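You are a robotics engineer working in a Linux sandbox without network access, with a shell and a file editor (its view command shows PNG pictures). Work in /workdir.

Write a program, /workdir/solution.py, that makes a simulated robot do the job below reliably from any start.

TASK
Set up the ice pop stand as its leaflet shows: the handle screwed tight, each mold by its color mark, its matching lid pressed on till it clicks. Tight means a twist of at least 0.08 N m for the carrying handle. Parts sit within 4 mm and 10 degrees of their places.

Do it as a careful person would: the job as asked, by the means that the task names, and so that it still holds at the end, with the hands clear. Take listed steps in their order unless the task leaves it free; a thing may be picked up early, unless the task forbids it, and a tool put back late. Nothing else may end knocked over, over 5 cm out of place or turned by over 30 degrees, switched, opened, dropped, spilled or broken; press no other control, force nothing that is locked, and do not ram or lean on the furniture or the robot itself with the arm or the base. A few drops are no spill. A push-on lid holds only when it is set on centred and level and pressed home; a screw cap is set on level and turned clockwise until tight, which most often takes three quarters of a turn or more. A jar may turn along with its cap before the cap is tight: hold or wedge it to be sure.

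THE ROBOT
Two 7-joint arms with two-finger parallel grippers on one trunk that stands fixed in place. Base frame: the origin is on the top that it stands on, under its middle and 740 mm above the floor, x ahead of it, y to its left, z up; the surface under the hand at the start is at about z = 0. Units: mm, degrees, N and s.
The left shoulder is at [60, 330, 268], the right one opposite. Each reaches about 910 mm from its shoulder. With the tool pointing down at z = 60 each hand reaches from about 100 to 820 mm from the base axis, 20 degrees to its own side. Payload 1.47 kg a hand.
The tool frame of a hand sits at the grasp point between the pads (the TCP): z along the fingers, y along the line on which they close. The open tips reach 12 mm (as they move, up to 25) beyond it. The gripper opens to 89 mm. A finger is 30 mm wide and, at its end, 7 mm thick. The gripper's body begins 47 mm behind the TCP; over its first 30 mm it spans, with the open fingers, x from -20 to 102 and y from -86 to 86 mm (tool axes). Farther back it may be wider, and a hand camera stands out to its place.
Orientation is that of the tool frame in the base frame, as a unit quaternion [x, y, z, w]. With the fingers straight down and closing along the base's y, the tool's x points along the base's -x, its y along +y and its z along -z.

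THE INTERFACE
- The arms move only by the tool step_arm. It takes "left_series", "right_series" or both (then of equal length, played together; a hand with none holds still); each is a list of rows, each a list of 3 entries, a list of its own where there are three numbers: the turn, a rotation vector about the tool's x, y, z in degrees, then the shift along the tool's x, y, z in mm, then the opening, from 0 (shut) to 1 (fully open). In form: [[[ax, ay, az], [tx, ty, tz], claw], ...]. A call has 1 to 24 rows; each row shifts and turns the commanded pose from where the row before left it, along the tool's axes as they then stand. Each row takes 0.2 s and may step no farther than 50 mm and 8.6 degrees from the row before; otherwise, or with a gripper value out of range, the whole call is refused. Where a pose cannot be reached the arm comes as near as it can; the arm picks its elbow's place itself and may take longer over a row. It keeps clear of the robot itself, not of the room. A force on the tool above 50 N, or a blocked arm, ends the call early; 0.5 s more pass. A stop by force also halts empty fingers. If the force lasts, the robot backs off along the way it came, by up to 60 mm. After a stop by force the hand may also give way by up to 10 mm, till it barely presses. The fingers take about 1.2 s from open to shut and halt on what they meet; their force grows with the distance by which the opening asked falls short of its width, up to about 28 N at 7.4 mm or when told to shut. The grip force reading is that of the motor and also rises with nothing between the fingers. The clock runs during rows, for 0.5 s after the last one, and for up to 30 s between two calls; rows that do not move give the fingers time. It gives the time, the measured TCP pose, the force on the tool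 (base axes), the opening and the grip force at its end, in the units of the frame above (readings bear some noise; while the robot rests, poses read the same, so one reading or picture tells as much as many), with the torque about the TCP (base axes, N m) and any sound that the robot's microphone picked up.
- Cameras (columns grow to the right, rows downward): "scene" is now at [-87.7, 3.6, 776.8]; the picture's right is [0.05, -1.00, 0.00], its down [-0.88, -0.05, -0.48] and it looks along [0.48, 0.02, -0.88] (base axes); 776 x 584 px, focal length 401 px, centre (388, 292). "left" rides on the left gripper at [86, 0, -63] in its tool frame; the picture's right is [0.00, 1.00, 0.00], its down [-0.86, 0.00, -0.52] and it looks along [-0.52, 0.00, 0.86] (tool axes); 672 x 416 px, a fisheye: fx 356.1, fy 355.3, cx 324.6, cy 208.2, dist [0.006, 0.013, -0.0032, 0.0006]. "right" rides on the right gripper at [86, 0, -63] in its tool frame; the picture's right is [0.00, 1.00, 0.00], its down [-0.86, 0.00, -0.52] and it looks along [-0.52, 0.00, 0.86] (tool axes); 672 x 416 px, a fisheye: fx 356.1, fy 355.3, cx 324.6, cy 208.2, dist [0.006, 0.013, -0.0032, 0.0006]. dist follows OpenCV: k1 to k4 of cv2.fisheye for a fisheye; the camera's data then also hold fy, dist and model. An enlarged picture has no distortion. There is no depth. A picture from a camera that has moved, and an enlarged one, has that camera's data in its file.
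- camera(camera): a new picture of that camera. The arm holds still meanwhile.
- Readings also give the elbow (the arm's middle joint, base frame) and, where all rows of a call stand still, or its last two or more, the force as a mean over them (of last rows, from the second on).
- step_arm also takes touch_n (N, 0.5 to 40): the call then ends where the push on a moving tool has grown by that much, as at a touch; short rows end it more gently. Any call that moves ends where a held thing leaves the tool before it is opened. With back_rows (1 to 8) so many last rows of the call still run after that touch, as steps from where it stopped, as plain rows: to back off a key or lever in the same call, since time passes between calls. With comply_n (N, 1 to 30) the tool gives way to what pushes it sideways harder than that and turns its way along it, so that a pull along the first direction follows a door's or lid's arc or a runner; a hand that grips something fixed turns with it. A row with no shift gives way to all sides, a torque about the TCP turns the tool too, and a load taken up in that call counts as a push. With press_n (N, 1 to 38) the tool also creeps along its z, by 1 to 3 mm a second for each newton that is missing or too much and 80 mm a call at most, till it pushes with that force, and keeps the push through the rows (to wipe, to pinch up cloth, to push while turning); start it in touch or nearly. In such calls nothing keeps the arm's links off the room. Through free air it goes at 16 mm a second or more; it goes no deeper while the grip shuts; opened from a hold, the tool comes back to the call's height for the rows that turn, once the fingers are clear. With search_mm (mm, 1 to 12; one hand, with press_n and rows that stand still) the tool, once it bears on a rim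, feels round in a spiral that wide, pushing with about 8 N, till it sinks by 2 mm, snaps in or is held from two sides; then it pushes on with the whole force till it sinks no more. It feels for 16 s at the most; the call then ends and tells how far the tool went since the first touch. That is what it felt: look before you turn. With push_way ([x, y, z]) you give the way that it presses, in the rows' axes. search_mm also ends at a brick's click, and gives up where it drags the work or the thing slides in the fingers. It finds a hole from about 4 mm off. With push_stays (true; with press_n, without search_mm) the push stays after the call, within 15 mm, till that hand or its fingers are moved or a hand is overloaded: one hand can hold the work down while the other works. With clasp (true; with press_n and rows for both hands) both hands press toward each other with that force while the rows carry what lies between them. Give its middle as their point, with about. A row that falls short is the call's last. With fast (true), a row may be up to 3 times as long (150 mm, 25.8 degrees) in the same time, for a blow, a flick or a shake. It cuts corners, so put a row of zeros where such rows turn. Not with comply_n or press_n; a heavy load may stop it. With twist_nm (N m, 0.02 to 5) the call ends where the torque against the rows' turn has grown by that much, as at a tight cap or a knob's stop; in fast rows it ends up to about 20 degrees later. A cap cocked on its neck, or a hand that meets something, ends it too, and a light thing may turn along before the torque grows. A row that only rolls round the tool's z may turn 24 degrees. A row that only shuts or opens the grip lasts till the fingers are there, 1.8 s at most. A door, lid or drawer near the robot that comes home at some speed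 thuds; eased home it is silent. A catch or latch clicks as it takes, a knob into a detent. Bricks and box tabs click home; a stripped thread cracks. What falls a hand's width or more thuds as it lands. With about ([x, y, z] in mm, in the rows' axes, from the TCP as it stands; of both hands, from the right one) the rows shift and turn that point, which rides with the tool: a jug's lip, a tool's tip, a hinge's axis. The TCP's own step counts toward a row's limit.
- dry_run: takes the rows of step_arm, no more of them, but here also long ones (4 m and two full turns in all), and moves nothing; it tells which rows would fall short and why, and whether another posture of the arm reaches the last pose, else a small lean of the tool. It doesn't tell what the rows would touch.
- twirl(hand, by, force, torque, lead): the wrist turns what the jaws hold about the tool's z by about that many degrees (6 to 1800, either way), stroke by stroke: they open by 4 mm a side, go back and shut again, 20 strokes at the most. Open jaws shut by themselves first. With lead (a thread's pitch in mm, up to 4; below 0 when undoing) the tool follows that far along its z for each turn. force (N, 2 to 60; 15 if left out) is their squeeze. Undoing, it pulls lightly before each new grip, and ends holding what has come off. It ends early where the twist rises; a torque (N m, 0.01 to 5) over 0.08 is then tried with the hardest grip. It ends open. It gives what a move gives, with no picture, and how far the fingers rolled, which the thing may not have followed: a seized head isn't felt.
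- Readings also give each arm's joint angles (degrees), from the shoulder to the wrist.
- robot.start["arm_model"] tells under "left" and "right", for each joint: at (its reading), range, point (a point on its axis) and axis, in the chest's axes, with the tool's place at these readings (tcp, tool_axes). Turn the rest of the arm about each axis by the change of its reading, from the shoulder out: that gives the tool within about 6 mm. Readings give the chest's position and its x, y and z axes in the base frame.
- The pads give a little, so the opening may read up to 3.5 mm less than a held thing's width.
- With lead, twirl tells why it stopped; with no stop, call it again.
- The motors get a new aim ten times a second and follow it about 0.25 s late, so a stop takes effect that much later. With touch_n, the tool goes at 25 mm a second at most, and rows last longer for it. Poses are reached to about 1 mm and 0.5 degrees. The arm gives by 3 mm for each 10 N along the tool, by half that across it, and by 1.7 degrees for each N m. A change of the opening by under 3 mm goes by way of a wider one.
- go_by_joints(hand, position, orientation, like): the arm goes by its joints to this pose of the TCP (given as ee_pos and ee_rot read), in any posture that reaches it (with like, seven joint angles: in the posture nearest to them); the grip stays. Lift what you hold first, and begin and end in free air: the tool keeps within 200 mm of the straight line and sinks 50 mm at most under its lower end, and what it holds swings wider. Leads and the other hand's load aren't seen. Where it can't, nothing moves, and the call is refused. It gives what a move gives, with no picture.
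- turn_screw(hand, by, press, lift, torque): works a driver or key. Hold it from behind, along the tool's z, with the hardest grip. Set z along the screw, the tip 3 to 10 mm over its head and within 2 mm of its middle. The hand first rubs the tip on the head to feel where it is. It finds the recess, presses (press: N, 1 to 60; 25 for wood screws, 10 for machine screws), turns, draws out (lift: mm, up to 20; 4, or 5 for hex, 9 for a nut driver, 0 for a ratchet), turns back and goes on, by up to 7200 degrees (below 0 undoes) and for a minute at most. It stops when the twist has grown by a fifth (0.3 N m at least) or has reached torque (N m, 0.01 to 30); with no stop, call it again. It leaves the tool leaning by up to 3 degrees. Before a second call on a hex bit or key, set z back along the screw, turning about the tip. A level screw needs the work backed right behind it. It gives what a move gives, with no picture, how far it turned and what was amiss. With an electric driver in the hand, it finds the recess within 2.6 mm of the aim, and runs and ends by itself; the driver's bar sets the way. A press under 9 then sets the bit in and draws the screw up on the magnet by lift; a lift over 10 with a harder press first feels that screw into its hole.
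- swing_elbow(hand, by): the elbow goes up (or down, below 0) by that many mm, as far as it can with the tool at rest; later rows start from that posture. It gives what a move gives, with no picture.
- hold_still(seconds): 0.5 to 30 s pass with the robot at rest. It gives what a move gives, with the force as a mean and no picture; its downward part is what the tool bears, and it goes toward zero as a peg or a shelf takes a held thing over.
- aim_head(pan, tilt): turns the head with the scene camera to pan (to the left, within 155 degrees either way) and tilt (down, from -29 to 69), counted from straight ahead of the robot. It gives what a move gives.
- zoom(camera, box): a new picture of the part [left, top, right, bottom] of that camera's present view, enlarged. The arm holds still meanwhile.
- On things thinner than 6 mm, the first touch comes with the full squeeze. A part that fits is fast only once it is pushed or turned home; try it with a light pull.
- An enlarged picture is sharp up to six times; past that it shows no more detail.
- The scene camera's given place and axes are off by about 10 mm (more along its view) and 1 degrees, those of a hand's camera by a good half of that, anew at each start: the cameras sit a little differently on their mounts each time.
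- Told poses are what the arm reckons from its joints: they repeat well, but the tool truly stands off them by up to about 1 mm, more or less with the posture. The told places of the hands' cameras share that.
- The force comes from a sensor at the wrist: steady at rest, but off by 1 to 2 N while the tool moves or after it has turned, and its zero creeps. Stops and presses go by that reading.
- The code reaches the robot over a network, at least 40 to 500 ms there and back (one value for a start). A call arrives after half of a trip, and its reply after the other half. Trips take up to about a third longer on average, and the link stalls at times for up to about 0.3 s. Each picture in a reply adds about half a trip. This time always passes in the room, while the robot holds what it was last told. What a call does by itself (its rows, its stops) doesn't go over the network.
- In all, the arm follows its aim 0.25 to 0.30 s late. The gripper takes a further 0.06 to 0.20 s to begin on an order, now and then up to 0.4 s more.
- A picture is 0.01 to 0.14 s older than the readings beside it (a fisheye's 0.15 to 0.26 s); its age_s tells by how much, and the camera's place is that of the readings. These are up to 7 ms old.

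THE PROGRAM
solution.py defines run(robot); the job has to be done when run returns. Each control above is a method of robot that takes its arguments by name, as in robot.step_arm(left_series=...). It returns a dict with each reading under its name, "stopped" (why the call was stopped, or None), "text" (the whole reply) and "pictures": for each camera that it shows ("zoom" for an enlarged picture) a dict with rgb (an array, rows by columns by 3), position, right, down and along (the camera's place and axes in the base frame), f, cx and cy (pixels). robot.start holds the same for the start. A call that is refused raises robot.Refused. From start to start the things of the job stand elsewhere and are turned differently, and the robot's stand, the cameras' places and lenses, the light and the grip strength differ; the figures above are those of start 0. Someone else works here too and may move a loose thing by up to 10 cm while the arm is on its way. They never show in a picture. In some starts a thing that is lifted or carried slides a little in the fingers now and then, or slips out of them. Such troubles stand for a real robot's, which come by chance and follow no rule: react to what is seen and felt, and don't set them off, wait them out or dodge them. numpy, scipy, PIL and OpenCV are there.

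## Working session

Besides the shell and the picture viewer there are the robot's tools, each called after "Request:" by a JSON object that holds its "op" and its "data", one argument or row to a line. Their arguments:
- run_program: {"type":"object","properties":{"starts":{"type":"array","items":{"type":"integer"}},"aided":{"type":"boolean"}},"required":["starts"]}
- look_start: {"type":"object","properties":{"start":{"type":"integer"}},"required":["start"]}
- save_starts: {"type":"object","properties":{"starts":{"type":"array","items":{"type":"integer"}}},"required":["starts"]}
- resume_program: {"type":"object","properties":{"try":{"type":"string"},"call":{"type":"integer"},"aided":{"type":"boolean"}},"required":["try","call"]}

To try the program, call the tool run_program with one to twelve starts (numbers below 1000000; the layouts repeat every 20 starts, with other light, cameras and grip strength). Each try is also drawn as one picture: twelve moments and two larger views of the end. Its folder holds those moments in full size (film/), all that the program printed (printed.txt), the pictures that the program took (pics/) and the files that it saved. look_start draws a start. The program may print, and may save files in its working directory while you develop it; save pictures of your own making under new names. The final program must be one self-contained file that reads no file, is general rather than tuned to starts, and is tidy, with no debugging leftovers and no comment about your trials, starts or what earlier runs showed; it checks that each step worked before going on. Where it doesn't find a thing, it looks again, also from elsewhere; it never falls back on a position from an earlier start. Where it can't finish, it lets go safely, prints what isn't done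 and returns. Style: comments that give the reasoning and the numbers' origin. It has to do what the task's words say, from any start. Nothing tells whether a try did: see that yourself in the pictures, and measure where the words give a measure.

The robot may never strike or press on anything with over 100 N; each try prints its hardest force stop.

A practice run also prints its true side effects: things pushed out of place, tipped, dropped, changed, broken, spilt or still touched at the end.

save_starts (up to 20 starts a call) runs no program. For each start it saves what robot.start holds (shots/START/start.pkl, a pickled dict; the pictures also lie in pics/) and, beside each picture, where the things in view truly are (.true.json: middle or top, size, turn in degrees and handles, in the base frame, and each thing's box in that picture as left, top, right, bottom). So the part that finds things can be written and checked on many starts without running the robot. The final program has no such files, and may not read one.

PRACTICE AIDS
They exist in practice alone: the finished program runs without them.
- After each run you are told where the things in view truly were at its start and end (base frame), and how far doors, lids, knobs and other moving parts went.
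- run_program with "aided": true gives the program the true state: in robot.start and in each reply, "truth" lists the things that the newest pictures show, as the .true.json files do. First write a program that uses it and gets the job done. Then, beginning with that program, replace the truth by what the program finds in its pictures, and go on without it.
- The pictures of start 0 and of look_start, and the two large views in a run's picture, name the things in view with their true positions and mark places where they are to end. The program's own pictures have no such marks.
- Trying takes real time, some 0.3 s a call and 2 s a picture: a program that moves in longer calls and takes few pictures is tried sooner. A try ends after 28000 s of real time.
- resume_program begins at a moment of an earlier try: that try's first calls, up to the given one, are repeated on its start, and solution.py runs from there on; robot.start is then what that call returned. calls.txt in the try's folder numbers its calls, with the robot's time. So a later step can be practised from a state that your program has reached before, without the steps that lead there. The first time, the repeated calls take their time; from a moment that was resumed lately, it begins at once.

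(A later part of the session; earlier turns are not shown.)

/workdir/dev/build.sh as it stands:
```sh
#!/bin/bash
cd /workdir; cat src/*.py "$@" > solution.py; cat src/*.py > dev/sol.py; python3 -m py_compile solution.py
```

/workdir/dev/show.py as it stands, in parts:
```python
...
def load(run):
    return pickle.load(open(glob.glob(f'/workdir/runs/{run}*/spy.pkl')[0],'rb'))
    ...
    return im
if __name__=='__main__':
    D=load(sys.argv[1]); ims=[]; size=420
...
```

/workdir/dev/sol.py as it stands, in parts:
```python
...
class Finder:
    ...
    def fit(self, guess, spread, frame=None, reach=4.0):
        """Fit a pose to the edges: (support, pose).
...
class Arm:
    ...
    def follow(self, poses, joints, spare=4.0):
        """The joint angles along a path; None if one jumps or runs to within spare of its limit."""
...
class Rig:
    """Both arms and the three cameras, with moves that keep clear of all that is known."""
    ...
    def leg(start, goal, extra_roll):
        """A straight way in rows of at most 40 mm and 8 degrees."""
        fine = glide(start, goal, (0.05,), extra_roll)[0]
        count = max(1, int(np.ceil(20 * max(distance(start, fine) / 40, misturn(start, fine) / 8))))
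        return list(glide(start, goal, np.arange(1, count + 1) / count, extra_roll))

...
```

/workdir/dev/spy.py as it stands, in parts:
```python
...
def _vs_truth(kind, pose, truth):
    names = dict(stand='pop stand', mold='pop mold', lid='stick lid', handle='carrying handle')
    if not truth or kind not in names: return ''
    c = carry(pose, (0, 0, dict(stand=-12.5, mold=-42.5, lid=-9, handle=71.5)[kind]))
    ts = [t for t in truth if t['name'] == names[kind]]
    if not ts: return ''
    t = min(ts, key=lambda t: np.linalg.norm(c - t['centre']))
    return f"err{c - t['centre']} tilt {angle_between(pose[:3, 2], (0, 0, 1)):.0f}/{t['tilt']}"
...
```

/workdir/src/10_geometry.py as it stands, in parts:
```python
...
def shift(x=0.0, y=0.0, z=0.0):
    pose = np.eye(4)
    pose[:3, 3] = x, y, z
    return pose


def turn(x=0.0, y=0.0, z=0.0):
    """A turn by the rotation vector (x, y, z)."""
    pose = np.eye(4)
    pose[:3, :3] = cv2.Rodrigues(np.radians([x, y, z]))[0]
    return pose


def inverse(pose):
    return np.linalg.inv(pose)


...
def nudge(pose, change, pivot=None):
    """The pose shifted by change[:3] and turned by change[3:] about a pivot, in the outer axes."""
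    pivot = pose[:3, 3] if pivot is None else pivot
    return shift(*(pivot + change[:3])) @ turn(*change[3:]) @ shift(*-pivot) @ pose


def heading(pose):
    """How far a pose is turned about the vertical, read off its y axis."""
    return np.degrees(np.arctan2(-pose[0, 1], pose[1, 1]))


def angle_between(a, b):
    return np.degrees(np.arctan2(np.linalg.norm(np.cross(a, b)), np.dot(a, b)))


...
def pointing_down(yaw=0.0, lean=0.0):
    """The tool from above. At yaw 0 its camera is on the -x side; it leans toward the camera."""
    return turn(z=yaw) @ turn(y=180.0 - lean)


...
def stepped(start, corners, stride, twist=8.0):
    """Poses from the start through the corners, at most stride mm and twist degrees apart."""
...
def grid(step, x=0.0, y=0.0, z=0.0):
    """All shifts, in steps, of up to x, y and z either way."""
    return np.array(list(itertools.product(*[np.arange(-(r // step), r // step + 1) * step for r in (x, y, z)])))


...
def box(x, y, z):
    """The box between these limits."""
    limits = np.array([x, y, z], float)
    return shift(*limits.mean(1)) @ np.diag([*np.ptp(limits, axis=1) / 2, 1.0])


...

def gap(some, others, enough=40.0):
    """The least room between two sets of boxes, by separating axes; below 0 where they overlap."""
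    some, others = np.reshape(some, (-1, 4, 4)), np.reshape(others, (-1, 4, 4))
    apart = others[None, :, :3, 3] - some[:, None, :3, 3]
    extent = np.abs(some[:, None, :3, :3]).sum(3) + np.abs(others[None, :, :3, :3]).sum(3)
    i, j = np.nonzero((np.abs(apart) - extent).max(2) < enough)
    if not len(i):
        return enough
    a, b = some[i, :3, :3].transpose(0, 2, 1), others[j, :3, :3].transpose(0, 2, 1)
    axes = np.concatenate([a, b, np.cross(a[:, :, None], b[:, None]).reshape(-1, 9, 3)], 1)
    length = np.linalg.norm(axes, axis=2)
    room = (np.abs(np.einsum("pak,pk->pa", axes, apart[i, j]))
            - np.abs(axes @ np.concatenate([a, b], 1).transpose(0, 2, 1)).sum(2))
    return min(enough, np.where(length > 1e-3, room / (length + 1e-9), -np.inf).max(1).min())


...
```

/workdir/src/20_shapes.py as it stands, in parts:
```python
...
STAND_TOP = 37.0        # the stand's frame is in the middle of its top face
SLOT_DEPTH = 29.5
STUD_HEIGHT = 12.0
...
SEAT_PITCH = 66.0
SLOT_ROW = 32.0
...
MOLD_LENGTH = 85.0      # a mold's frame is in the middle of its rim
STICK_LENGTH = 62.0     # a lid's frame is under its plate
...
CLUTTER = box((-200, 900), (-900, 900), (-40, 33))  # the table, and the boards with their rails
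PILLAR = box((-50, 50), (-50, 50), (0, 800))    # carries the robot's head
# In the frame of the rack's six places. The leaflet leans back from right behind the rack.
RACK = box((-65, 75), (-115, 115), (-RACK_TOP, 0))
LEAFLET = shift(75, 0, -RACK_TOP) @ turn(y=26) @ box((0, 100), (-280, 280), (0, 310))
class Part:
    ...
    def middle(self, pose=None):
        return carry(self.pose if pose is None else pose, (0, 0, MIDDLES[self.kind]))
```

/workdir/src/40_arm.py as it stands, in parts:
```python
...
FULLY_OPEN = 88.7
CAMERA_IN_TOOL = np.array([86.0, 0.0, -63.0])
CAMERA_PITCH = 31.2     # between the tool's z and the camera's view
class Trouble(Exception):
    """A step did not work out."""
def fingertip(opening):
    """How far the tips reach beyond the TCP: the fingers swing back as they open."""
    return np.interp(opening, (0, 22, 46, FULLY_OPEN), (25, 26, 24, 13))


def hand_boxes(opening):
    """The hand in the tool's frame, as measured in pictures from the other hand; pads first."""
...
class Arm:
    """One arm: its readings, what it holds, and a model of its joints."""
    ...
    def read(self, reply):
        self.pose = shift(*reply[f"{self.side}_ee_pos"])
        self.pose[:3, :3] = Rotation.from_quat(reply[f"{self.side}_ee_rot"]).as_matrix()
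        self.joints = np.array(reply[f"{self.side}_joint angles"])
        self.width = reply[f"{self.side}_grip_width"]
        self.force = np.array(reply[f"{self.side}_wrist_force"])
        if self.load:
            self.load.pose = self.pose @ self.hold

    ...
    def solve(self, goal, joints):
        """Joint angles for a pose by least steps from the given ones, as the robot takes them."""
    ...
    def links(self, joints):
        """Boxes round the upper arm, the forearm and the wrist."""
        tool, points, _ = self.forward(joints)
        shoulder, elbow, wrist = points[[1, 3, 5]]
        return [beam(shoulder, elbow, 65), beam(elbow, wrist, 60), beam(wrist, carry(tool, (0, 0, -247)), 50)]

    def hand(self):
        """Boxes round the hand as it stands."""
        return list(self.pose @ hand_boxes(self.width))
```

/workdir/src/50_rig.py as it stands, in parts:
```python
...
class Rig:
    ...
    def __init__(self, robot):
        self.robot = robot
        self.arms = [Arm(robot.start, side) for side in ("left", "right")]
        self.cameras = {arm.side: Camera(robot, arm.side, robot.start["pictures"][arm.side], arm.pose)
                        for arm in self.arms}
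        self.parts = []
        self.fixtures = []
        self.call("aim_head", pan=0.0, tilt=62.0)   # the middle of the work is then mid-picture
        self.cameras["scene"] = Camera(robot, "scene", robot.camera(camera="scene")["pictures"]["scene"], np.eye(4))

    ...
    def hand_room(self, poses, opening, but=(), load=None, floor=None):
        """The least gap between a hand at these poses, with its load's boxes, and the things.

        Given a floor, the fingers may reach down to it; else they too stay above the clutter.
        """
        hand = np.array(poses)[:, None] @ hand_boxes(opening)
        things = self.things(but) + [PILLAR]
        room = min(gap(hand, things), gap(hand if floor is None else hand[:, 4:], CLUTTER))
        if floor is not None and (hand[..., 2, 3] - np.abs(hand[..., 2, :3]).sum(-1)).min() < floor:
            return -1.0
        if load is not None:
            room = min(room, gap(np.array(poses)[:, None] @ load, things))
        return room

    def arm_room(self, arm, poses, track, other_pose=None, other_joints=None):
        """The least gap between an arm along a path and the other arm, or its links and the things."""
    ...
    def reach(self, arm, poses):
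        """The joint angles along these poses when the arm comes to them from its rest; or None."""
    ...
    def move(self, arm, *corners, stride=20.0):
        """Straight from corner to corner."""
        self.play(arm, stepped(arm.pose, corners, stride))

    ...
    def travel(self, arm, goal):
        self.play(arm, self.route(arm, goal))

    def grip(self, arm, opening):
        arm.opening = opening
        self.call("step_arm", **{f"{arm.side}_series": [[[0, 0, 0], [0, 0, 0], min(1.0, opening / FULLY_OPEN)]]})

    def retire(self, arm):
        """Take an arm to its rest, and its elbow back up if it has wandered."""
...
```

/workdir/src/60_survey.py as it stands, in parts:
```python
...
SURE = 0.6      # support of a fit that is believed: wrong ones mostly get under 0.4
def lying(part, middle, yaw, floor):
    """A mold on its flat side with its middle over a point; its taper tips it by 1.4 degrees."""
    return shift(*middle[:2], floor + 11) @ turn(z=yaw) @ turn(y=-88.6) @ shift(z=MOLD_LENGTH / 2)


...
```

View /workdir/pics/a.png

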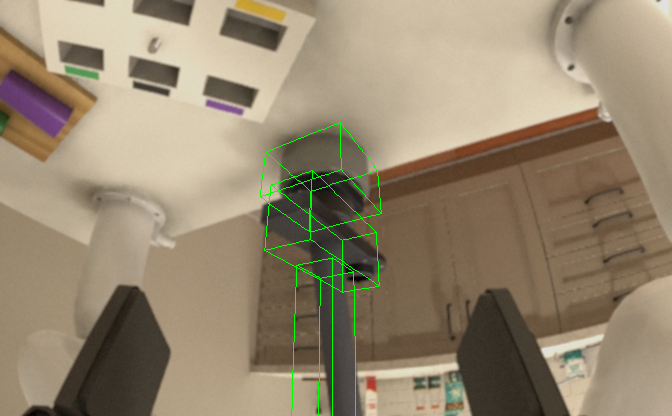

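```bash
cd /workdir && python3 - <<'EOF'
p='/workdir/src/20_shapes.py'; s=open(p).read()
s=s.replace('''PILLAR = box((-50, 50), (-50, 50), (0, 800))    # carries the robot's head
''','''PILLAR = [box((-52, 52), (-52, 52), (0, 60)), box((-100, 78), (-30, 30), (55, 112)),
          box((-60, 28), (-22, 22), (100, 800))]    # foot, plate and pole under the robot's head
''')
open(p,'w').write(s)
p='/workdir/src/50_rig.py'; s=open(p).read()
s=s.replace("+ [PILLAR]","+ PILLAR")
open(p,'w').write(s)
EOF
cat >> src/60_survey.py <<'EOF'
    # -- Looking again

    def sight(self, part, views, spread):
        """Bring a part's pose up to date; tells whether it is still about where it was."""
        frame = shift(*part.middle())
        finder = self.finder(part, views)
        support, pose = finder.fit(part.pose, spread, frame)
        if support < 0.75:
            seeds = [nudge(part.pose, np.array([0, 0, 0, 0, 0, yaw]), part.middle()) for yaw in (-8, -4, 0, 4, 8)]
            support, pose = max((support, pose), finder.best(seeds, grid(2, 12, 12), 2, spread, frame),
                                key=lambda item: item[0])
        if support < SURE:
            return False
        if part is self.stand:
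            for other in self.parts:
                if other.fitted:
                    other.pose = pose @ inverse(part.pose) @ other.pose
        part.pose = pose
        return True

    def sight_load(self, arm, views):
        """Measure how a held part sits: between the pads it can only slide, and swivel about y."""
        part, pads = arm.load, arm.pose @ shift(z=PAD_MIDDLE)
        finder, spread = self.finder(part, views), (2, 0.5, 2, 1, 4, 1)
        support, pose = finder.fit(part.pose, spread, pads)
        if support < 0.75:
            seeds = [pads @ turn(y=swivel) @ inverse(pads) @ part.pose for swivel in range(-30, 31, 5)]
            offsets = grid(2, x=16, z=20) @ pads[:3, :3].T
            support, pose = max((support, pose), finder.best(seeds, offsets, 2, spread, pads, tries=3),
                                key=lambda item: item[0])
        if support < SURE:
            return False
        part.pose, arm.hold = pose, inverse(arm.pose) @ pose
        return True


EOF
python3 - <<'EOF'
p='/workdir/src/60_survey.py'; s=open(p).read()
s=s.replace("None\n\n\n    # -- Looking","None\n\n    # -- Looking")
open(p,'w').write(s)
p='/workdir/src/40_arm.py'; s=open(p).read()
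s=s.replace("CAMERA_IN_TOOL =","PAD_MIDDLE = 8.0        # along the tool's z\nCAMERA_IN_TOOL =",1)
open(p,'w').write(s)
EOF
cat > src/70_plan.py <<'EOF'
# ---------------------------------------------------------------------------
# Choosing grasps
# ---------------------------------------------------------------------------

# Heights along a part: where the pads' middle goes when it is taken by its top end, to be fitted,
# or from the side, which leaves that end free for the other hand.
END_HOLD = {"mold": -6.0, "lid": 29.0, "handle": 137.0}
END_WIDTH = {"mold": 46.0, "lid": 22.0, "handle": 32.0}
SIDE_HOLD = {"mold": -55.0, "lid": -30.0, "handle": 70.0}
SIDE_WIDTH = {"mold": (42.0, 22.0), "lid": (11.0, 3.0), "handle": (12.0, 12.0)}     # along y, along x
# The way into the seat as (outward from the handle, up). It begins above the fitted parts, and a
# lid's plate, which would graze the knob, keeps outward till it is below it.
WAY_IN = {"mold": ((4, 100), (4, 60), (0, SLOT_DEPTH + 10), (0, 0)),
          "lid": ((7, 117), (7, STICK_LENGTH + 8), (7, 28), (0, 14), (0, 0)),
          "handle": ((0, 70), (0, STUD_HEIGHT + 8), (0, 0))}
AIR = 14.0      # the fingers come this much wider than a part
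LOOSE = 7.0     # and let go this much wider: fitted molds are only 20 mm apart


class Grasp:
    """The tool's pose in a part's frame as it comes (tool), and once the pads have squared the part."""

    def __init__(self, squared, width, cost, at_end, tool=None):
        self.tool, self.hold = squared if tool is None else tool, inverse(squared)
        self.width, self.cost, self.at_end = width, cost, at_end


def end_grasps(kind):
    """From the top end. A leaning hand keeps its body off the handle, 32 mm from the slots."""
    choices = (itertools.product(range(0, 360, 45), (0,)) if kind == "handle"
               else itertools.product((0, 180), (15, -15, 25, -25)))
    return [Grasp(shift(z=END_HOLD[kind]) @ pointing_down(yaw, lean) @ shift(z=-PAD_MIDDLE),
                  END_WIDTH[kind], 0.1 * abs(lean), True) for yaw, lean in choices]


def side_grasps(part):
    """From the upper side of a part that lies; leaning or rolled, they can get by a neighbour."""
    grasps = []
    for side in range(0, 360, 90):
        face = shift(z=SIDE_HOLD[part.kind]) @ turn(z=side) @ turn(y=90)
        if angle_between((part.pose @ face)[:3, 2], (0, 0, 1)) > 50:
            continue
        width = SIDE_WIDTH[part.kind][side // 90 % 2]
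        # The tips reach 8 mm past the axis, or as far as the ground lets them.
        height = (part.pose @ face)[2, 3] - lowest(part.pose @ part.solid)
        for yaw, lean, roll in itertools.product((0, 180), (0, 15, -15, 30, -30), (0, 8, -8, 14, -14)):
            dip = 16 * np.sin(np.radians(abs(lean))) + (width + AIR + 14) / 2 * np.sin(np.radians(abs(roll)))
            back = shift(z=min(8.0, height - 2.5 - dip) - fingertip(width + AIR))
            down = pointing_down(yaw, lean)
            # With the camera on the side of the top end, it sees the other hand come.
            cost = 0.1 * abs(lean) + 0.25 * abs(roll) + (yaw == 0)
            grasps.append(Grasp(face @ down @ back, width, cost, False, face @ turn(x=roll) @ down @ back))
    return grasps


class Planner(Survey):
    """Picks, among many grasps and poses, those with room round them that the arms can reach."""

    def base_of(self, part):
        """What a part is fitted to."""
        return self.molds[part.colour] if part.kind == "lid" else self.stand

    def seat(self, part):
        """The part's pose when it is fitted, but for half turns."""
        if part.kind == "lid":
            return self.molds[part.colour].pose
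        if part.kind == "handle":
            return self.stand.pose
        row, column = self.seats[part.colour]
        return self.stand.pose @ shift(row * SLOT_ROW, column * SEAT_PITCH, MOLD_LENGTH - SLOT_DEPTH)

    def outward(self, part):
        return self.stand.pose[:3, 0] * self.seats.get(part.colour, (0,))[0]

    def way_in(self, part, hold, yaw):
        """The tool's poses on the way into the seat."""
        last = self.seat(part) @ turn(z=yaw) @ inverse(hold)
        return [shift(*(out * self.outward(part) + (0, 0, up))) @ last for out, up in WAY_IN[part.kind]]

    def plan_fit(self, arm, part, hold):
        """The best turn of a held part in its seat: (merit, yaw), or None."""
        options, width = [], END_WIDTH[part.kind]
        for yaw in (range(0, 360, 45) if part.kind == "handle" else (0, 180)):
            way = self.way_in(part, hold, yaw)
            poses = [way[0]] + stepped(way[0], way[1:], 10)
            room = self.hand_room(poses, width + LOOSE, [part, self.base_of(part)], hold @ part.solid, STAND_TOP)
            # From the outer side the camera sees the seat past the handle and the other row.
            facing = way[-1][:3, 0] @ (self.stand.pose[:3, 0] if part.kind == "handle" else self.outward(part))
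            options.append((min(room, 6) + 3 * (abs(facing) if part.kind == "handle" else facing), room, yaw, way))
        for merit, room, yaw, way in sorted(options, key=lambda option: -option[0]):
            if room > 1.5 and self.reach(arm, way):
                return merit, yaw
        return None

    def plan_pick(self, part):
        """The hand and grasp to take a part with: by its top end if that leads to the seat."""
        options, floor = [], lowest(part.pose @ part.solid) + 0.5
        for grasp in end_grasps(part.kind) + side_grasps(part):
            tool = part.pose @ grasp.tool
            if angle_between(tool[:3, 2], (0, 0, -1)) < 50:
                poses = [shift(z=up) @ tool for up in range(90, -1, -15)]
                room = min(self.hand_room(poses, opening, [part], floor=floor)
                           for opening in (grasp.width + AIR, grasp.width))
                if room > 1.0:
                    options += [(min(room, 9) - grasp.cost + 20 * grasp.at_end + 0.02 * arm.sign * tool[1, 3],
                                 arm, grasp, poses) for arm in self.arms]
        best = None
        for merit, arm, grasp, poses in sorted(options, key=lambda option: -option[0]):
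            if best and best[0] >= merit + (9 if grasp.at_end else 0):
                continue
            fitting = self.plan_fit(arm, part, grasp.hold) if grasp.at_end else (0,)
            if fitting and (not best or merit + fitting[0] > best[0]) and self.reach(arm, poses):
                best = merit + fitting[0], arm, grasp
        if not best:
            raise Trouble(f"there is no room to take the {part.name}")
        return best[1:]

    def plan_handover(self, giver):
        """Where a part changes hands: the giver's pose, and the taker's grasp."""
        part, taker = giver.load, self.other(giver)
        given, options = inverse(giver.hold), []
        for grasp in end_grasps(part.kind):
            coming = [grasp.tool @ shift(z=-back) @ hand_boxes(grasp.width + AIR) for back in (0, 25, 50)]
            going = [given @ shift(z=-back) @ hand_boxes(giver.width + AIR) for back in (0, 25, 50)]
            room = gap(coming, going)
            fitting = room > 3 and self.plan_fit(taker, part, grasp.hold)
            if fitting:
                options.append((fitting[0] + min(room, 10) / 2 - grasp.cost, grasp))
        places = sorted(itertools.product((200, 250, 300), (210, 130), (0, 25, -25), (0, 15, -15)),
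                        key=lambda p: p[0] / 50 - p[1] / 100 + abs(p[2]) / 30 + abs(p[3]) / 15)
        for _, grasp in sorted(options, key=lambda option: -option[0]):
            # The hands come from above like the arms of a V, each from its own side.
            up, across = -given[:3, 2] - grasp.tool[:3, 2], (grasp.tool[:3, 2] - given[:3, 2]) * giver.sign
            frame = shift(*part.middle(np.eye(4)))
            frame[:3, :3] = np.transpose([v / np.linalg.norm(v) for v in (np.cross(across, up), across, up)])
            for height, side, yaw, tip in places:
                pose = shift(320, side * giver.sign, height) @ turn(z=yaw) @ turn(x=tip) @ inverse(frame)
                gives = [pose @ given @ shift(z=-back) for back in (0, 60)]
                takes = [pose @ grasp.tool @ shift(z=-back) for back in (60, 0)]
                if self.hand_room(gives + takes, 60, [part]) < 20:
                    continue
                giving, taking = self.reach(giver, gives), self.reach(taker, takes)
                if giving and taking and self.arm_room(taker, takes[:1], taking[:1], gives[0], giving[0]) > 10:
                    return gives[0], grasp
        raise Trouble(f"there is no room to pass the {part.name} over")


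EOF
cat >> src/10_geometry.py <<'EOF'
EOF
python3 - <<'EOF'
p='/workdir/src/10_geometry.py'; s=open(p).read()
s=s.replace('''def gap(''','''def lowest(boxes):
    return (boxes[..., 2, 3] - np.abs(boxes[..., 2, :3]).sum(-1)).min()


def gap(''')
open(p,'w').write(s)
p='/workdir/src/50_rig.py'; s=open(p).read()
s=s.replace("(hand[..., 2, 3] - np.abs(hand[..., 2, :3]).sum(-1)).min() < floor","lowest(hand) < floor")
open(p,'w').write(s)
EOF
bash dev/build.sh && cat > dev/fake.py <<'EOF'
# offline planner test: kinematic fake robot
from t1 import *
class Fake:
    class Refused(Exception): pass
    def __init__(s,n):
        s.start=pickle.load(open(f'/workdir/shots/{n}/start.pkl','rb')); s.state=dict(s.start); s.t=0
        s.arms={h:Arm(s.start,h) for h in('left','right')}
        s.truth=json.load(open(f'/workdir/shots/{n}/pics/000_scene.true.json'))['things']
    def reply(s):
        for h,a in s.arms.items():
            s.state.update({h+'_ee_pos':a.pose[:3,3].copy(),h+'_ee_rot':Rotation.from_matrix(a.pose[:3,:3]).as_quat(),h+'_joint angles':a.joints,h+'_grip_width':a.width})
        return dict(s.state)
    def aim_head(s,**k): return s.reply()
    def camera(s,camera): return dict(pictures=s.start['pictures'])
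    def go_by_joints(s,hand,like,**k): s.arms[hand].joints=np.array(like); s.t+=1; return s.reply()
    def step_arm(s,**k):
        for h,a in s.arms.items():
            for r,t,c in k.get(h+'_series',[]):
                assert np.linalg.norm(r)<=8.6 and np.linalg.norm(t)<=50,(r,t)
                a.pose=a.pose@shift(*t)@turn(*r); a.joints=a.solve(a.pose,a.joints); a.width=c*88.7; s.t+=.2
        s.t+=.7
        return s.reply()
def world(P,f):
    T=f.truth; g=lambda n:[t for t in T if t['name']==n]
    t=g('pop stand')[0]; P.stand.pose=shift(*t['centre'][:2],37)@turn(z=t['yaw']+90)
    P.seats={'yellow': (1, -1), 'blue': (1, 0), 'pink': (1, 1), 'purple': (-1, -1), 'black': (-1, 0), 'green': (-1, 1)}
    for c,t in zip(('purple','yellow','green','blue','black','pink'),g('pop mold')): P.molds[c].pose=lying(None,t['centre'],t['yaw']+90,10)
    for c,t in zip(('green','pink','black','yellow','purple','blue'),g('stick lid')): P.lids[c].pose=shift(*t['centre'][:2],80)
    P.handle.pose=shift(*g('carrying handle')[0]['centre'][:2],10)
    rack=shift(*np.mean([l.pose[:3,3] for l in P.lids.values()],0)); P.fixtures=[rack@RACK,rack@LEAFLET]
def desc(T): return f"yaw{(heading(T)):.0f} lean{angle_between(T[:3,2],(0,0,-1))*np.sign(T[2,0]*-1+1e-9):.0f}"
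def dry(n,verbose=True):
    f=Fake(n); P=Planner(f); world(P,f); t0=time.time()
    for a in sorted(P.arms, key=lambda arm: -arm.sign * arm.pose[1, 3]): P.retire(a)
    for part in [P.handle,*P.molds.values(),*P.lids.values()]:
        try:
            t=time.time(); arm,g=P.plan_pick(part); P.retire(P.other(arm)); P.grip(arm,g.width+AIR); tool=part.pose@g.tool
            msg=f"{part.name}: {arm.side[0]} {desc(tool)} cost{g.cost:.1f}"
            P.travel(arm,shift(z=70)@tool); P.move(arm,tool); P.grip(arm,g.width); arm.load,arm.hold=part,g.hold; P.move(arm,shift(z=90)@tool)
            if not g.at_end:
                T,g=P.plan_handover(arm); P.travel(arm,T); b=P.other(arm); P.grip(b,g.width+AIR); tool=part.pose@g.tool
                msg+=f" | ho {T[:3,3].round()} {desc(T)} / {desc(tool)}"
                P.travel(b,tool@shift(z=-60)); P.move(b,tool); P.grip(b,g.width); b.load,b.hold,arm.load=part,g.hold,None
                P.grip(arm,56); P.move(arm,arm.pose@shift(z=-60)); P.retire(arm); arm=b
            m,yaw=P.plan_fit(arm,part,arm.hold); way=P.way_in(part,arm.hold,yaw); P.travel(arm,way[0]); P.move(arm,*way[1:]); arm.load=None; part.fitted=True
            P.move(arm,way[0]); msg+=f" | fit {desc(way[-1])} m{m:.1f} {time.time()-t:.1f}s"
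            if verbose: print(msg)
        except Exception as e:
            print(n,'FAIL',msg,'>>',part.name,repr(e)); import traceback; print(traceback.format_exc().split('\n')[2]); return
    print(n,'ok',f'{f.t:.0f}s sim, {time.time()-t0:.1f}s cpu')
if __name__=='__main__':
    for n in sys.argv[1:]: dry(int(n),len(sys.argv)<4)
EOF
python3 dev/fake.py 0
```

```text
handle: r yaw-0 lean0 cost0.0 | fit yaw-4 lean0 m9.0 0.1s
yellow mold: l yaw-176 lean14 cost3.5 | ho [320. 234. 203.] yaw-90 lean53 / yaw90 lean53 | fit yaw176 lean15 m8.9 0.7s
blue mold: l yaw-176 lean14 cost3.5 | ho [320. 234. 203.] yaw-90 lean53 / yaw90 lean53 | fit yaw176 lean15 m5.7 0.5s
pink mold: r yaw180 lean14 cost3.5 | ho [ 320. -234.  203.] yaw90 lean53 / yaw-90 lean53 | fit yaw176 lean15 m6.4 0.6s
purple mold: l yaw-176 lean14 cost3.5 | ho [320. 234. 203.] yaw-90 lean53 / yaw90 lean53 | fit yaw-4 lean15 m8.9 0.9s
black mold: r yaw180 lean21 cost5.0 | ho [ 320. -240.  204.] yaw90 lean60 / yaw-90 lean60 | fit yaw-4 lean15 m5.7 0.8s
green mold: l yaw4 lean-14 cost4.5 | ho [320. 234. 203.] yaw90 lean-53 / yaw90 lean53 | fit yaw-4 lean15 m6.4 0.7s
0 FAIL green mold: l yaw4 lean-14 cost4.5 | ho [320. 234. 203.] yaw90 lean-53 / yaw90 lean53 | fit yaw-4 lean15 m6.4 0.7s >> yellow lid Trouble('there is no room to take the yellow lid')
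    t=time.time(); arm,g=P.plan_pick(part); P.retire(P.other(arm)); P.grip(arm,g.width+AIR); tool=part.pose@g.tool
```

```bash
cd /workdir && python3 - <<'EOF'
p='/workdir/src/70_plan.py'; s=open(p).read()
s=s.replace("[part, self.base_of(part)], hold","[part, self.base_of(part), self.stand], hold").replace("(yaw == 0)","(yaw == 180)")
open(p,'w').write(s)
EOF
bash dev/build.sh; cat > dev/t8.py <<'EOF'
from fake import *
f=Fake(0); P=Planner(f); world(P,f)
part=P.molds['black']; floor=lowest(part.pose @ part.solid) + 0.5
for g in side_grasps(part)[:7]:
    tool=part.pose@g.tool; print(g.cost,tool[:3,3],floor,[P.hand_room([tool],o,[part],floor=floor) for o in (56,42)],lowest(tool@hand_boxes(56)),lowest(tool@hand_boxes(42)))
EOF
python3 dev/t8.py
```

```text
0.0 [ 248.82 -170.     34.11] 9.464916040919219 [np.float64(19.51435617453727), -1.0] 12.306071004399918 9.397493758174733
2.0 [ 248.91 -172.38   37.59] 9.464916040919219 [np.float64(19.794814590838964), -1.0] 11.119161503987002 9.212811226152617
2.0 [ 248.91 -167.62   37.59] 9.464916040919219 [np.float64(16.631634216782686), -1.0] 11.119161503987002 9.212811226152617
3.5 [ 248.99 -175.     40.74] 9.464916040919219 [np.float64(18.0947503198145), np.float64(16.965518004381256)] 11.099396579753325 9.970164264289146
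3.5 [ 248.99 -165.     40.74] 9.464916040919219 [np.float64(13.73264568843384), np.float64(16.965518004381256)] 11.099396579753325 9.970164264289146
1.5 [ 244.66 -170.     36.57] 9.464916040919219 [np.float64(19.622153855126673), -1.0] 11.986425560772439 9.158557762836267
3.5 [ 243.5  -172.85   41.11] 9.464916040919219 [np.float64(21.26442688104914), np.float64(19.437821545477398)] 11.893633064082291 10.067027728460506
```

```bash
cd /workdir && python3 - <<'EOF'
p='/workdir/src/70_plan.py'; s=open(p).read()
s=s.replace("fingertip(width + AIR))","fingertip(width))")
open(p,'w').write(s)
p='/workdir/src/40_arm.py'; s=open(p).read()
s=s.replace('''the fingers swing back as they open."""
    return np.interp(opening, (0, 22, 46, FULLY_OPEN), (25, 26, 24, 13))''','''26 mm at most, as the fingers swing on 55 mm links."""
    return 26 - 55 + np.sqrt(55 ** 2 - (opening / 2 - 9.5) ** 2)''')
open(p,'w').write(s)
EOF
bash dev/build.sh; python3 dev/fake.py 6;  python3 dev/fake.py $(seq 0 19)
```

```text
handle: r yaw-0 lean0 cost0.0 | fit yaw-0 lean0 m9.0 0.2s
yellow mold: l yaw-3 lean-8 cost2.0 | ho [320. 234. 203.] yaw90 lean-53 / yaw90 lean53 | fit yaw180 lean15 m8.9 0.7s
blue mold: l yaw-3 lean-1 cost0.0 | ho [320. 231. 200.] yaw90 lean-53 / yaw90 lean53 | fit yaw180 lean15 m5.7 0.6s
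pink mold: r yaw-0 lean-1 cost0.0 | ho [ 320. -231.  200.] yaw-90 lean-53 / yaw-90 lean53 | fit yaw180 lean15 m6.4 0.7s
purple mold: l yaw-3 lean-1 cost0.0 | ho [320. 231. 200.] yaw90 lean-53 / yaw90 lean53 | fit yaw-0 lean15 m8.9 0.7s
black mold: r yaw-0 lean-1 cost0.0 | ho [ 320. -231.  200.] yaw-90 lean-53 / yaw-90 lean53 | fit yaw-0 lean15 m5.7 0.4s
6 FAIL green mold: l yaw-3 lean-1 cost0.0 >> green mold Trouble('the left arm has no clear way')
    P.travel(arm,shift(z=70)@tool); P.move(arm,tool); P.grip(arm,g.width); arm.load,arm.hold=part,g.hold; P.move(arm,shift(z=90)@tool)
0 FAIL green mold: l yaw4 lean-1 cost0.0 >> green mold Trouble('the left arm has no clear way')
    P.travel(arm,shift(z=70)@tool); P.move(arm,tool); P.grip(arm,g.width); arm.load,arm.hold=part,g.hold; P.move(arm,shift(z=90)@tool)
1 FAIL pink mold: r yaw-0 lean-1 cost0.0 | ho [ 320. -231.  200.] yaw-90 lean-53 / yaw-90 lean53 >> pink mold Trouble('the right arm has no clear way')
    P.grip(arm,56); P.move(arm,arm.pose@shift(z=-60)); P.retire(arm); arm=b
2 FAIL green mold: l yaw-0 lean-1 cost0.0 >> green mold Trouble('the left arm has no clear way')
    P.travel(arm,shift(z=70)@tool); P.move(arm,tool); P.grip(arm,g.width); arm.load,arm.hold=part,g.hold; P.move(arm,shift(z=90)@tool)
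3 FAIL green mold: l yaw-2 lean-1 cost0.0 | ho [320. 231. 200.] yaw90 lean-53 / yaw90 lean53 >> green mold Trouble('the left arm has no clear way')
    P.grip(arm,56); P.move(arm,arm.pose@shift(z=-60)); P.retire(arm); arm=b
4 FAIL pink mold: r yaw3 lean-1 cost0.0 | ho [ 320. -231.  200.] yaw-90 lean-53 / yaw-90 lean53 >> pink mold Trouble('the right arm has no clear way')
    P.grip(arm,56); P.move(arm,arm.pose@shift(z=-60)); P.retire(arm); arm=b
5 ok 433s sim, 4.6s cpu
6 FAIL green mold: l yaw-3 lean-1 cost0.0 >> green mold Trouble('the left arm has no clear way')
    P.travel(arm,shift(z=70)@tool); P.move(arm,tool); P.grip(arm,g.width); arm.load,arm.hold=part,g.hold; P.move(arm,shift(z=90)@tool)
7 FAIL blue mold: l yaw1 lean-1 cost0.0 >> blue mold Trouble('there is no room to pass the blue mold over')
    T,g=P.plan_handover(arm); P.travel(arm,T); b=P.other(arm); P.grip(b,g.width+AIR); tool=part.pose@g.tool
8 FAIL green mold: l yaw2 lean-1 cost0.0 >> green mold Trouble('the left arm has no clear way')
    P.travel(arm,shift(z=70)@tool); P.move(arm,tool); P.grip(arm,g.width); arm.load,arm.hold=part,g.hold; P.move(arm,shift(z=90)@tool)
9 FAIL green mold: l yaw-0 lean-16 cost1.5 >> green mold Trouble('the left arm has no clear way')
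    P.travel(arm,shift(z=70)@tool); P.move(arm,tool); P.grip(arm,g.width); arm.load,arm.hold=part,g.hold; P.move(arm,shift(z=90)@tool)
10 ok 418s sim, 4.1s cpu
11 FAIL green mold: l yaw2 lean-1 cost0.0 >> green mold Trouble('the left arm has no clear way')
    P.travel(arm,shift(z=70)@tool); P.move(arm,tool); P.grip(arm,g.width); arm.load,arm.hold=part,g.hold; P.move(arm,shift(z=90)@tool)
12 ok 426s sim, 4.7s cpu
13 FAIL green mold: l yaw-1 lean-1 cost0.0 | ho [320. 231. 200.] yaw90 lean-53 / yaw90 lean53 >> green mold Trouble('the left arm has no clear way')
    P.grip(arm,56); P.move(arm,arm.pose@shift(z=-60)); P.retire(arm); arm=b
14 FAIL black mold: r yaw-0 lean-1 cost0.0 >> black mold Trouble('there is no room to pass the black mold over')
    T,g=P.plan_handover(arm); P.travel(arm,T); b=P.other(arm); P.grip(b,g.width+AIR); tool=part.pose@g.tool
15 FAIL purple mold: l yaw-179 lean16 cost2.5 >> purple mold Trouble('there is no room to pass the purple mold over')
    T,g=P.plan_handover(arm); P.travel(arm,T); b=P.other(arm); P.grip(b,g.width+AIR); tool=part.pose@g.tool
16 FAIL green mold: l yaw2 lean-1 cost0.0 | ho [320. 231. 200.] yaw90 lean-53 / yaw90 lean53 >> green mold Trouble('the left arm has no clear way')
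    P.grip(arm,56); P.move(arm,arm.pose@shift(z=-60)); P.retire(arm); arm=b
17 FAIL green mold: l yaw10 lean-1 cost0.0 | ho [320. 231. 200.] yaw90 lean-53 / yaw90 lean53 >> green mold Trouble('the left arm has no clear way')
    P.grip(arm,56); P.move(arm,arm.pose@shift(z=-60)); P.retire(arm); arm=b
18 FAIL green mold: l yaw1 lean-1 cost0.0 >> green mold Trouble('the left arm has no clear way')
    P.travel(arm,shift(z=70)@tool); P.move(arm,tool); P.grip(arm,g.width); arm.load,arm.hold=part,g.hold; P.move(arm,shift(z=90)@tool)
19 FAIL green mold: l yaw-7 lean-1 cost0.0 >> green mold Trouble('the left arm has no clear way')
    P.travel(arm,shift(z=70)@tool); P.move(arm,tool); P.grip(arm,g.width); arm.load,arm.hold=part,g.hold; P.move(arm,shift(z=90)@tool)
```

```bash
cd /workdir && cat > dev/t8.py <<'EOF'
from fake import *
import fake
HN=['pad','pad','back','back','kn','kn','kn2','kn2','bodyL','bodyH','plug','cam','brk','link']
def why(P,poses,opening,but,hold=None,part=None):
    named=[('rack',P.fixtures[0]),('leaflet',P.fixtures[1])]+[('pillar%d'%i,b) for i,b in enumerate(PILLAR)]+[(p.name,p.pose@p.solid) for p in P.parts if p not in but and p.pose is not None]
    out=[]
    for n,b in named:
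        for k,hb in list(zip(HN,hand_boxes(opening)))+([('load',hold@part.solid)] if part else []):
            g=[gap(p@hb,b) for p in poses]
            if min(g)<6: out.append((round(float(min(g)),1),n,k,int(poses[int(np.argmin(g))][2,3])))
    return sorted(out)[:3]
for n,kind,col in ((0,'mold','blue'),(7,'mold','blue'),(14,'mold','black'),(15,'mold','purple'),(0,'lid','blue'),(7,'lid','blue'),(15,'lid','black')):
    f=Fake(n); P=Planner(f); world(P,f); P.handle.pose=P.stand.pose
    part=(P.molds if kind=='mold' else P.lids)[col]
    for m in P.molds.values():
        if m is not part: m.pose=P.seat(m)
    print(n,part.name,P.stand.pose[:3,3],round(heading(P.stand.pose)),P.fixtures[0][:3,3])
    for g in end_grasps(kind)[:4]:
        for yaw in (0,180):
            way=P.way_in(part,g.hold,yaw); poses=[way[0]]+stepped(way[0],way[1:],10)
            if (-way[-1][:3,2])@P.outward(part)>0: print('   ',desc(way[-1]),[bool(P.reach(a,way)) for a in P.arms],why(P,poses,END_WIDTH[kind]+LOOSE,[part,P.stand,P.base_of(part)],g.hold,part))
EOF
python3 dev/t8.py
```

```text
0 blue mold [240.  -3.  37.] -4 [399.   7.  40.]
    yaw176 lean15 [True, True] [(2.8, 'handle', 'plug', 94), (3.0, 'handle', 'bodyH', 94), (3.5, 'pink mold', 'back', 104)]
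    yaw-4 lean-15 [True, True] [(-0.6, 'handle', 'cam', 94), (3.0, 'handle', 'bodyH', 94), (3.1, 'handle', 'bodyL', 123)]
    yaw176 lean25 [True, True] [(-0.6, 'pink lid', 'cam', 93), (3.5, 'pink mold', 'back', 103), (3.5, 'yellow mold', 'back', 93)]
    yaw-4 lean-25 [True, True] [(-2.3, 'handle', 'cam', 93), (3.5, 'pink mold', 'back', 103), (3.5, 'yellow mold', 'back', 103)]
7 blue mold [200. 103.  37.] -8 [399. 107.  40.]
    yaw172 lean15 [True, True] [(0.4, 'pink lid', 'cam', 94), (2.8, 'handle', 'plug', 94), (3.0, 'handle', 'bodyH', 94)]
    yaw-8 lean-15 [True, True] [(-0.6, 'handle', 'cam', 94), (3.0, 'handle', 'bodyH', 94), (3.1, 'handle', 'bodyL', 123)]
    yaw172 lean25 [True, True] [(-1.4, 'pink lid', 'cam', 103), (3.5, 'pink mold', 'back', 103), (3.5, 'yellow mold', 'back', 103)]
    yaw-8 lean-25 [True, True] [(-2.3, 'handle', 'cam', 93), (3.5, 'pink mold', 'back', 103), (3.5, 'yellow mold', 'back', 103)]
14 black mold [234.   4.  37.] -56 [449.   7.  40.]
    yaw-56 lean15 [False, True] [(2.8, 'handle', 'plug', 94), (3.0, 'handle', 'bodyH', 94), (3.5, 'green mold', 'back', 104)]
    yaw124 lean-15 [True, True] [(-0.6, 'handle', 'cam', 94), (3.0, 'handle', 'bodyH', 94), (3.1, 'handle', 'bodyL', 123)]
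    yaw-56 lean25 [False, True] [(3.5, 'green mold', 'back', 103), (3.5, 'purple mold', 'back', 103)]
    yaw124 lean-25 [True, True] [(-2.3, 'handle', 'cam', 93), (3.5, 'green mold', 'back', 93), (3.5, 'purple mold', 'back', 103)]
15 purple mold [203. -57.  37.] 0 [349. -43.  40.]
    yaw-0 lean15 [True, False] [(3.5, 'black mold', 'back', 104)]
    yaw180 lean-15 [True, False] [(3.5, 'black mold', 'back', 104)]
    yaw-0 lean25 [True, False] [(3.5, 'black mold', 'back', 103)]
    yaw180 lean-25 [True, False] [(3.5, 'black mold', 'back', 93)]
0 blue lid [240.  -3.  37.] -4 [399.   7.  40.]
    yaw176 lean15 [True, True] []
    yaw-4 lean-15 [True, True] [(3.1, 'handle', 'bodyL', 129)]
    yaw176 lean25 [True, True] []
    yaw-4 lean-25 [True, True] []
7 blue lid [200. 103.  37.] -8 [399. 107.  40.]
    yaw172 lean15 [True, True] []
    yaw-8 lean-15 [True, True] [(3.1, 'handle', 'bodyL', 129)]
    yaw172 lean25 [True, True] []
    yaw-8 lean-25 [True, True] []
15 black lid [203. -57.  37.] 0 [349. -43.  40.]
    yaw-0 lean15 [True, True] []
    yaw180 lean-15 [True, False] [(3.1, 'handle', 'bodyL', 129)]
    yaw-0 lean25 [True, True] [(-7.0, 'pillar2', 'link', 245)]
    yaw180 lean-25 [False, False] [(-7.0, 'pillar2', 'link', 245)]
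```

```bash
cd /workdir && cat > dev/t9.py <<'EOF'
from fake import *
import fake, sol
orig=Rig.route
def route(self,arm,goal,wanted=18.0):
    try: return orig(self,arm,goal,wanted)
    except Trouble:
        print('from',arm.pose[:3,3],desc(arm.pose),arm.joints,'to',goal[:3,3],desc(goal))
        print(' room',self.hand_room([arm.pose],arm.width),self.hand_room([goal],arm.width),self.arm_room(arm,[arm.pose],[arm.joints]))
        for e in (0,360,-360):
            q=arm.joints; ps=self.leg(shift(z=80)@arm.pose,shift(z=80)@goal,e); 
            for p in ps:
                q2=arm.solve(p,q)
                if q2 is None: print('none'); break
                q=q2
            tr=arm.follow(ps,arm.joints,8)
            print(' ',e,q,tr and self.arm_room(arm,ps,tr))
        raise
Rig.route=route
for n in (0,1): dry(n,False)
f=Fake(15); P=Planner(f); world(P,f); a=P.arms[1]; part=P.molds['purple']; way=P.way_in(part,end_grasps('mold')[0].hold,0)
q=a.rest_joints
for p in P.leg(a.rest,way[0],0)+way: q=a.solve(p,q)
print(q,desc(way[0]))
EOF
python3 dev/t9.py
```

```text
from [202.02  -0.34 194.23] yaw-4 lean15 [  -2.18  -63.54   64.87  144.14   47.89   68.66 -152.03] to [283.87 287.9  107.47] yaw4 lean-1
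 room 11.999999999940144 40.0 25.0
  0 [ -15.74  -53.22   23.22  161.57   19.48   71.79 -184.13] None
  360 [  69.58  -73.56  -46.28  158.44  -42.67   89.62 -481.85] None
  -360 [ -86.45 -113.01   46.35  152.89   58.26  130.34  121.86] None
0 FAIL green mold: l yaw4 lean-1 cost0.0 >> green mold Trouble('the left arm has no clear way')
    P.travel(arm,shift(z=70)@tool); P.move(arm,tool); P.grip(arm,g.width); arm.load,arm.hold=part,g.hold; P.move(arm,shift(z=90)@tool)
from [ 320.   -278.53  236.83] yaw-90 lean-52 [ -65.61  -34.     31.22  150.18   52.    103.11 -143.33] to [ 300. -420.  340.] yaw-135 lean0
 room 40.0 40.0 25.0
  0 [ -83.49  -51.57   29.32  116.6    24.01  109.41 -100.81] 21.0176301785093
  360 [-194.83  -90.63    1.45   97.52   12.1   172.99  132.18] None
  -360 [   7.81  -41.23  -15.42  118.15  -10.31  101.91 -411.01] None
1 FAIL pink mold: r yaw-0 lean-1 cost0.0 | ho [ 320. -231.  200.] yaw-90 lean-53 / yaw-90 lean53 >> pink mold Trouble('the right arm has no clear way')
    P.grip(arm,56); P.move(arm,arm.pose@shift(z=-60)); P.retire(arm); arm=b
[  46.09  -49.37   39.76  177.55   21.9    42.34 -120.46] yaw-0 lean15
```

```bash
cd /workdir && cat > dev/t9.py <<'EOF'
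from fake import *
import fake, sol
orig=Rig.route
def route(self,arm,goal,wanted=18.0):
    try: return orig(self,arm,goal,wanted)
    except Trouble:
        ps=self.leg(arm.pose,goal,0); q=arm.joints
        for p in ps:
            q=arm.solve(p,q); print(q,self.hand_room([p],arm.width),self.arm_room(arm,[p],[q]))
        raise
Rig.route=route
for n in (1,): dry(n,False)
EOF
python3 dev/t9.py
```

```text
[ -66.94  -37.68   30.75  147.8    48.86  104.09 -137.12] 40.0 25.0
[ -68.44  -40.9    30.51  145.36   45.71  104.79 -131.44] 40.0 25.0
[ -70.07  -43.75   30.51  142.92   42.66  105.19 -126.25] 40.0 25.0
[ -71.82  -46.36   30.69  140.56   39.74  105.3  -121.5 ] 40.0 25.0
[ -73.68  -48.84   31.02  138.36   36.98  105.08 -117.16] 40.0 25.0
[ -75.64  -51.27   31.45  136.4    34.41  104.51 -113.18] 40.0 25.0
[ -77.69  -53.72   31.92  134.73   32.06  103.57 -109.52] 40.0 18.170668411144717
[ -79.81  -56.25   32.39  133.41   29.97  102.23 -106.13] 40.0 2.168782863240324
[ -81.99  -58.88   32.84  132.46   28.18  100.46 -102.96] 40.0 -15.253132239418745
1 FAIL pink mold: r yaw-0 lean-1 cost0.0 | ho [ 320. -231.  200.] yaw-90 lean-53 / yaw-90 lean53 >> pink mold Trouble('the right arm has no clear way')
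    P.grip(arm,56); P.move(arm,arm.pose@shift(z=-60)); P.retire(arm); arm=b
```

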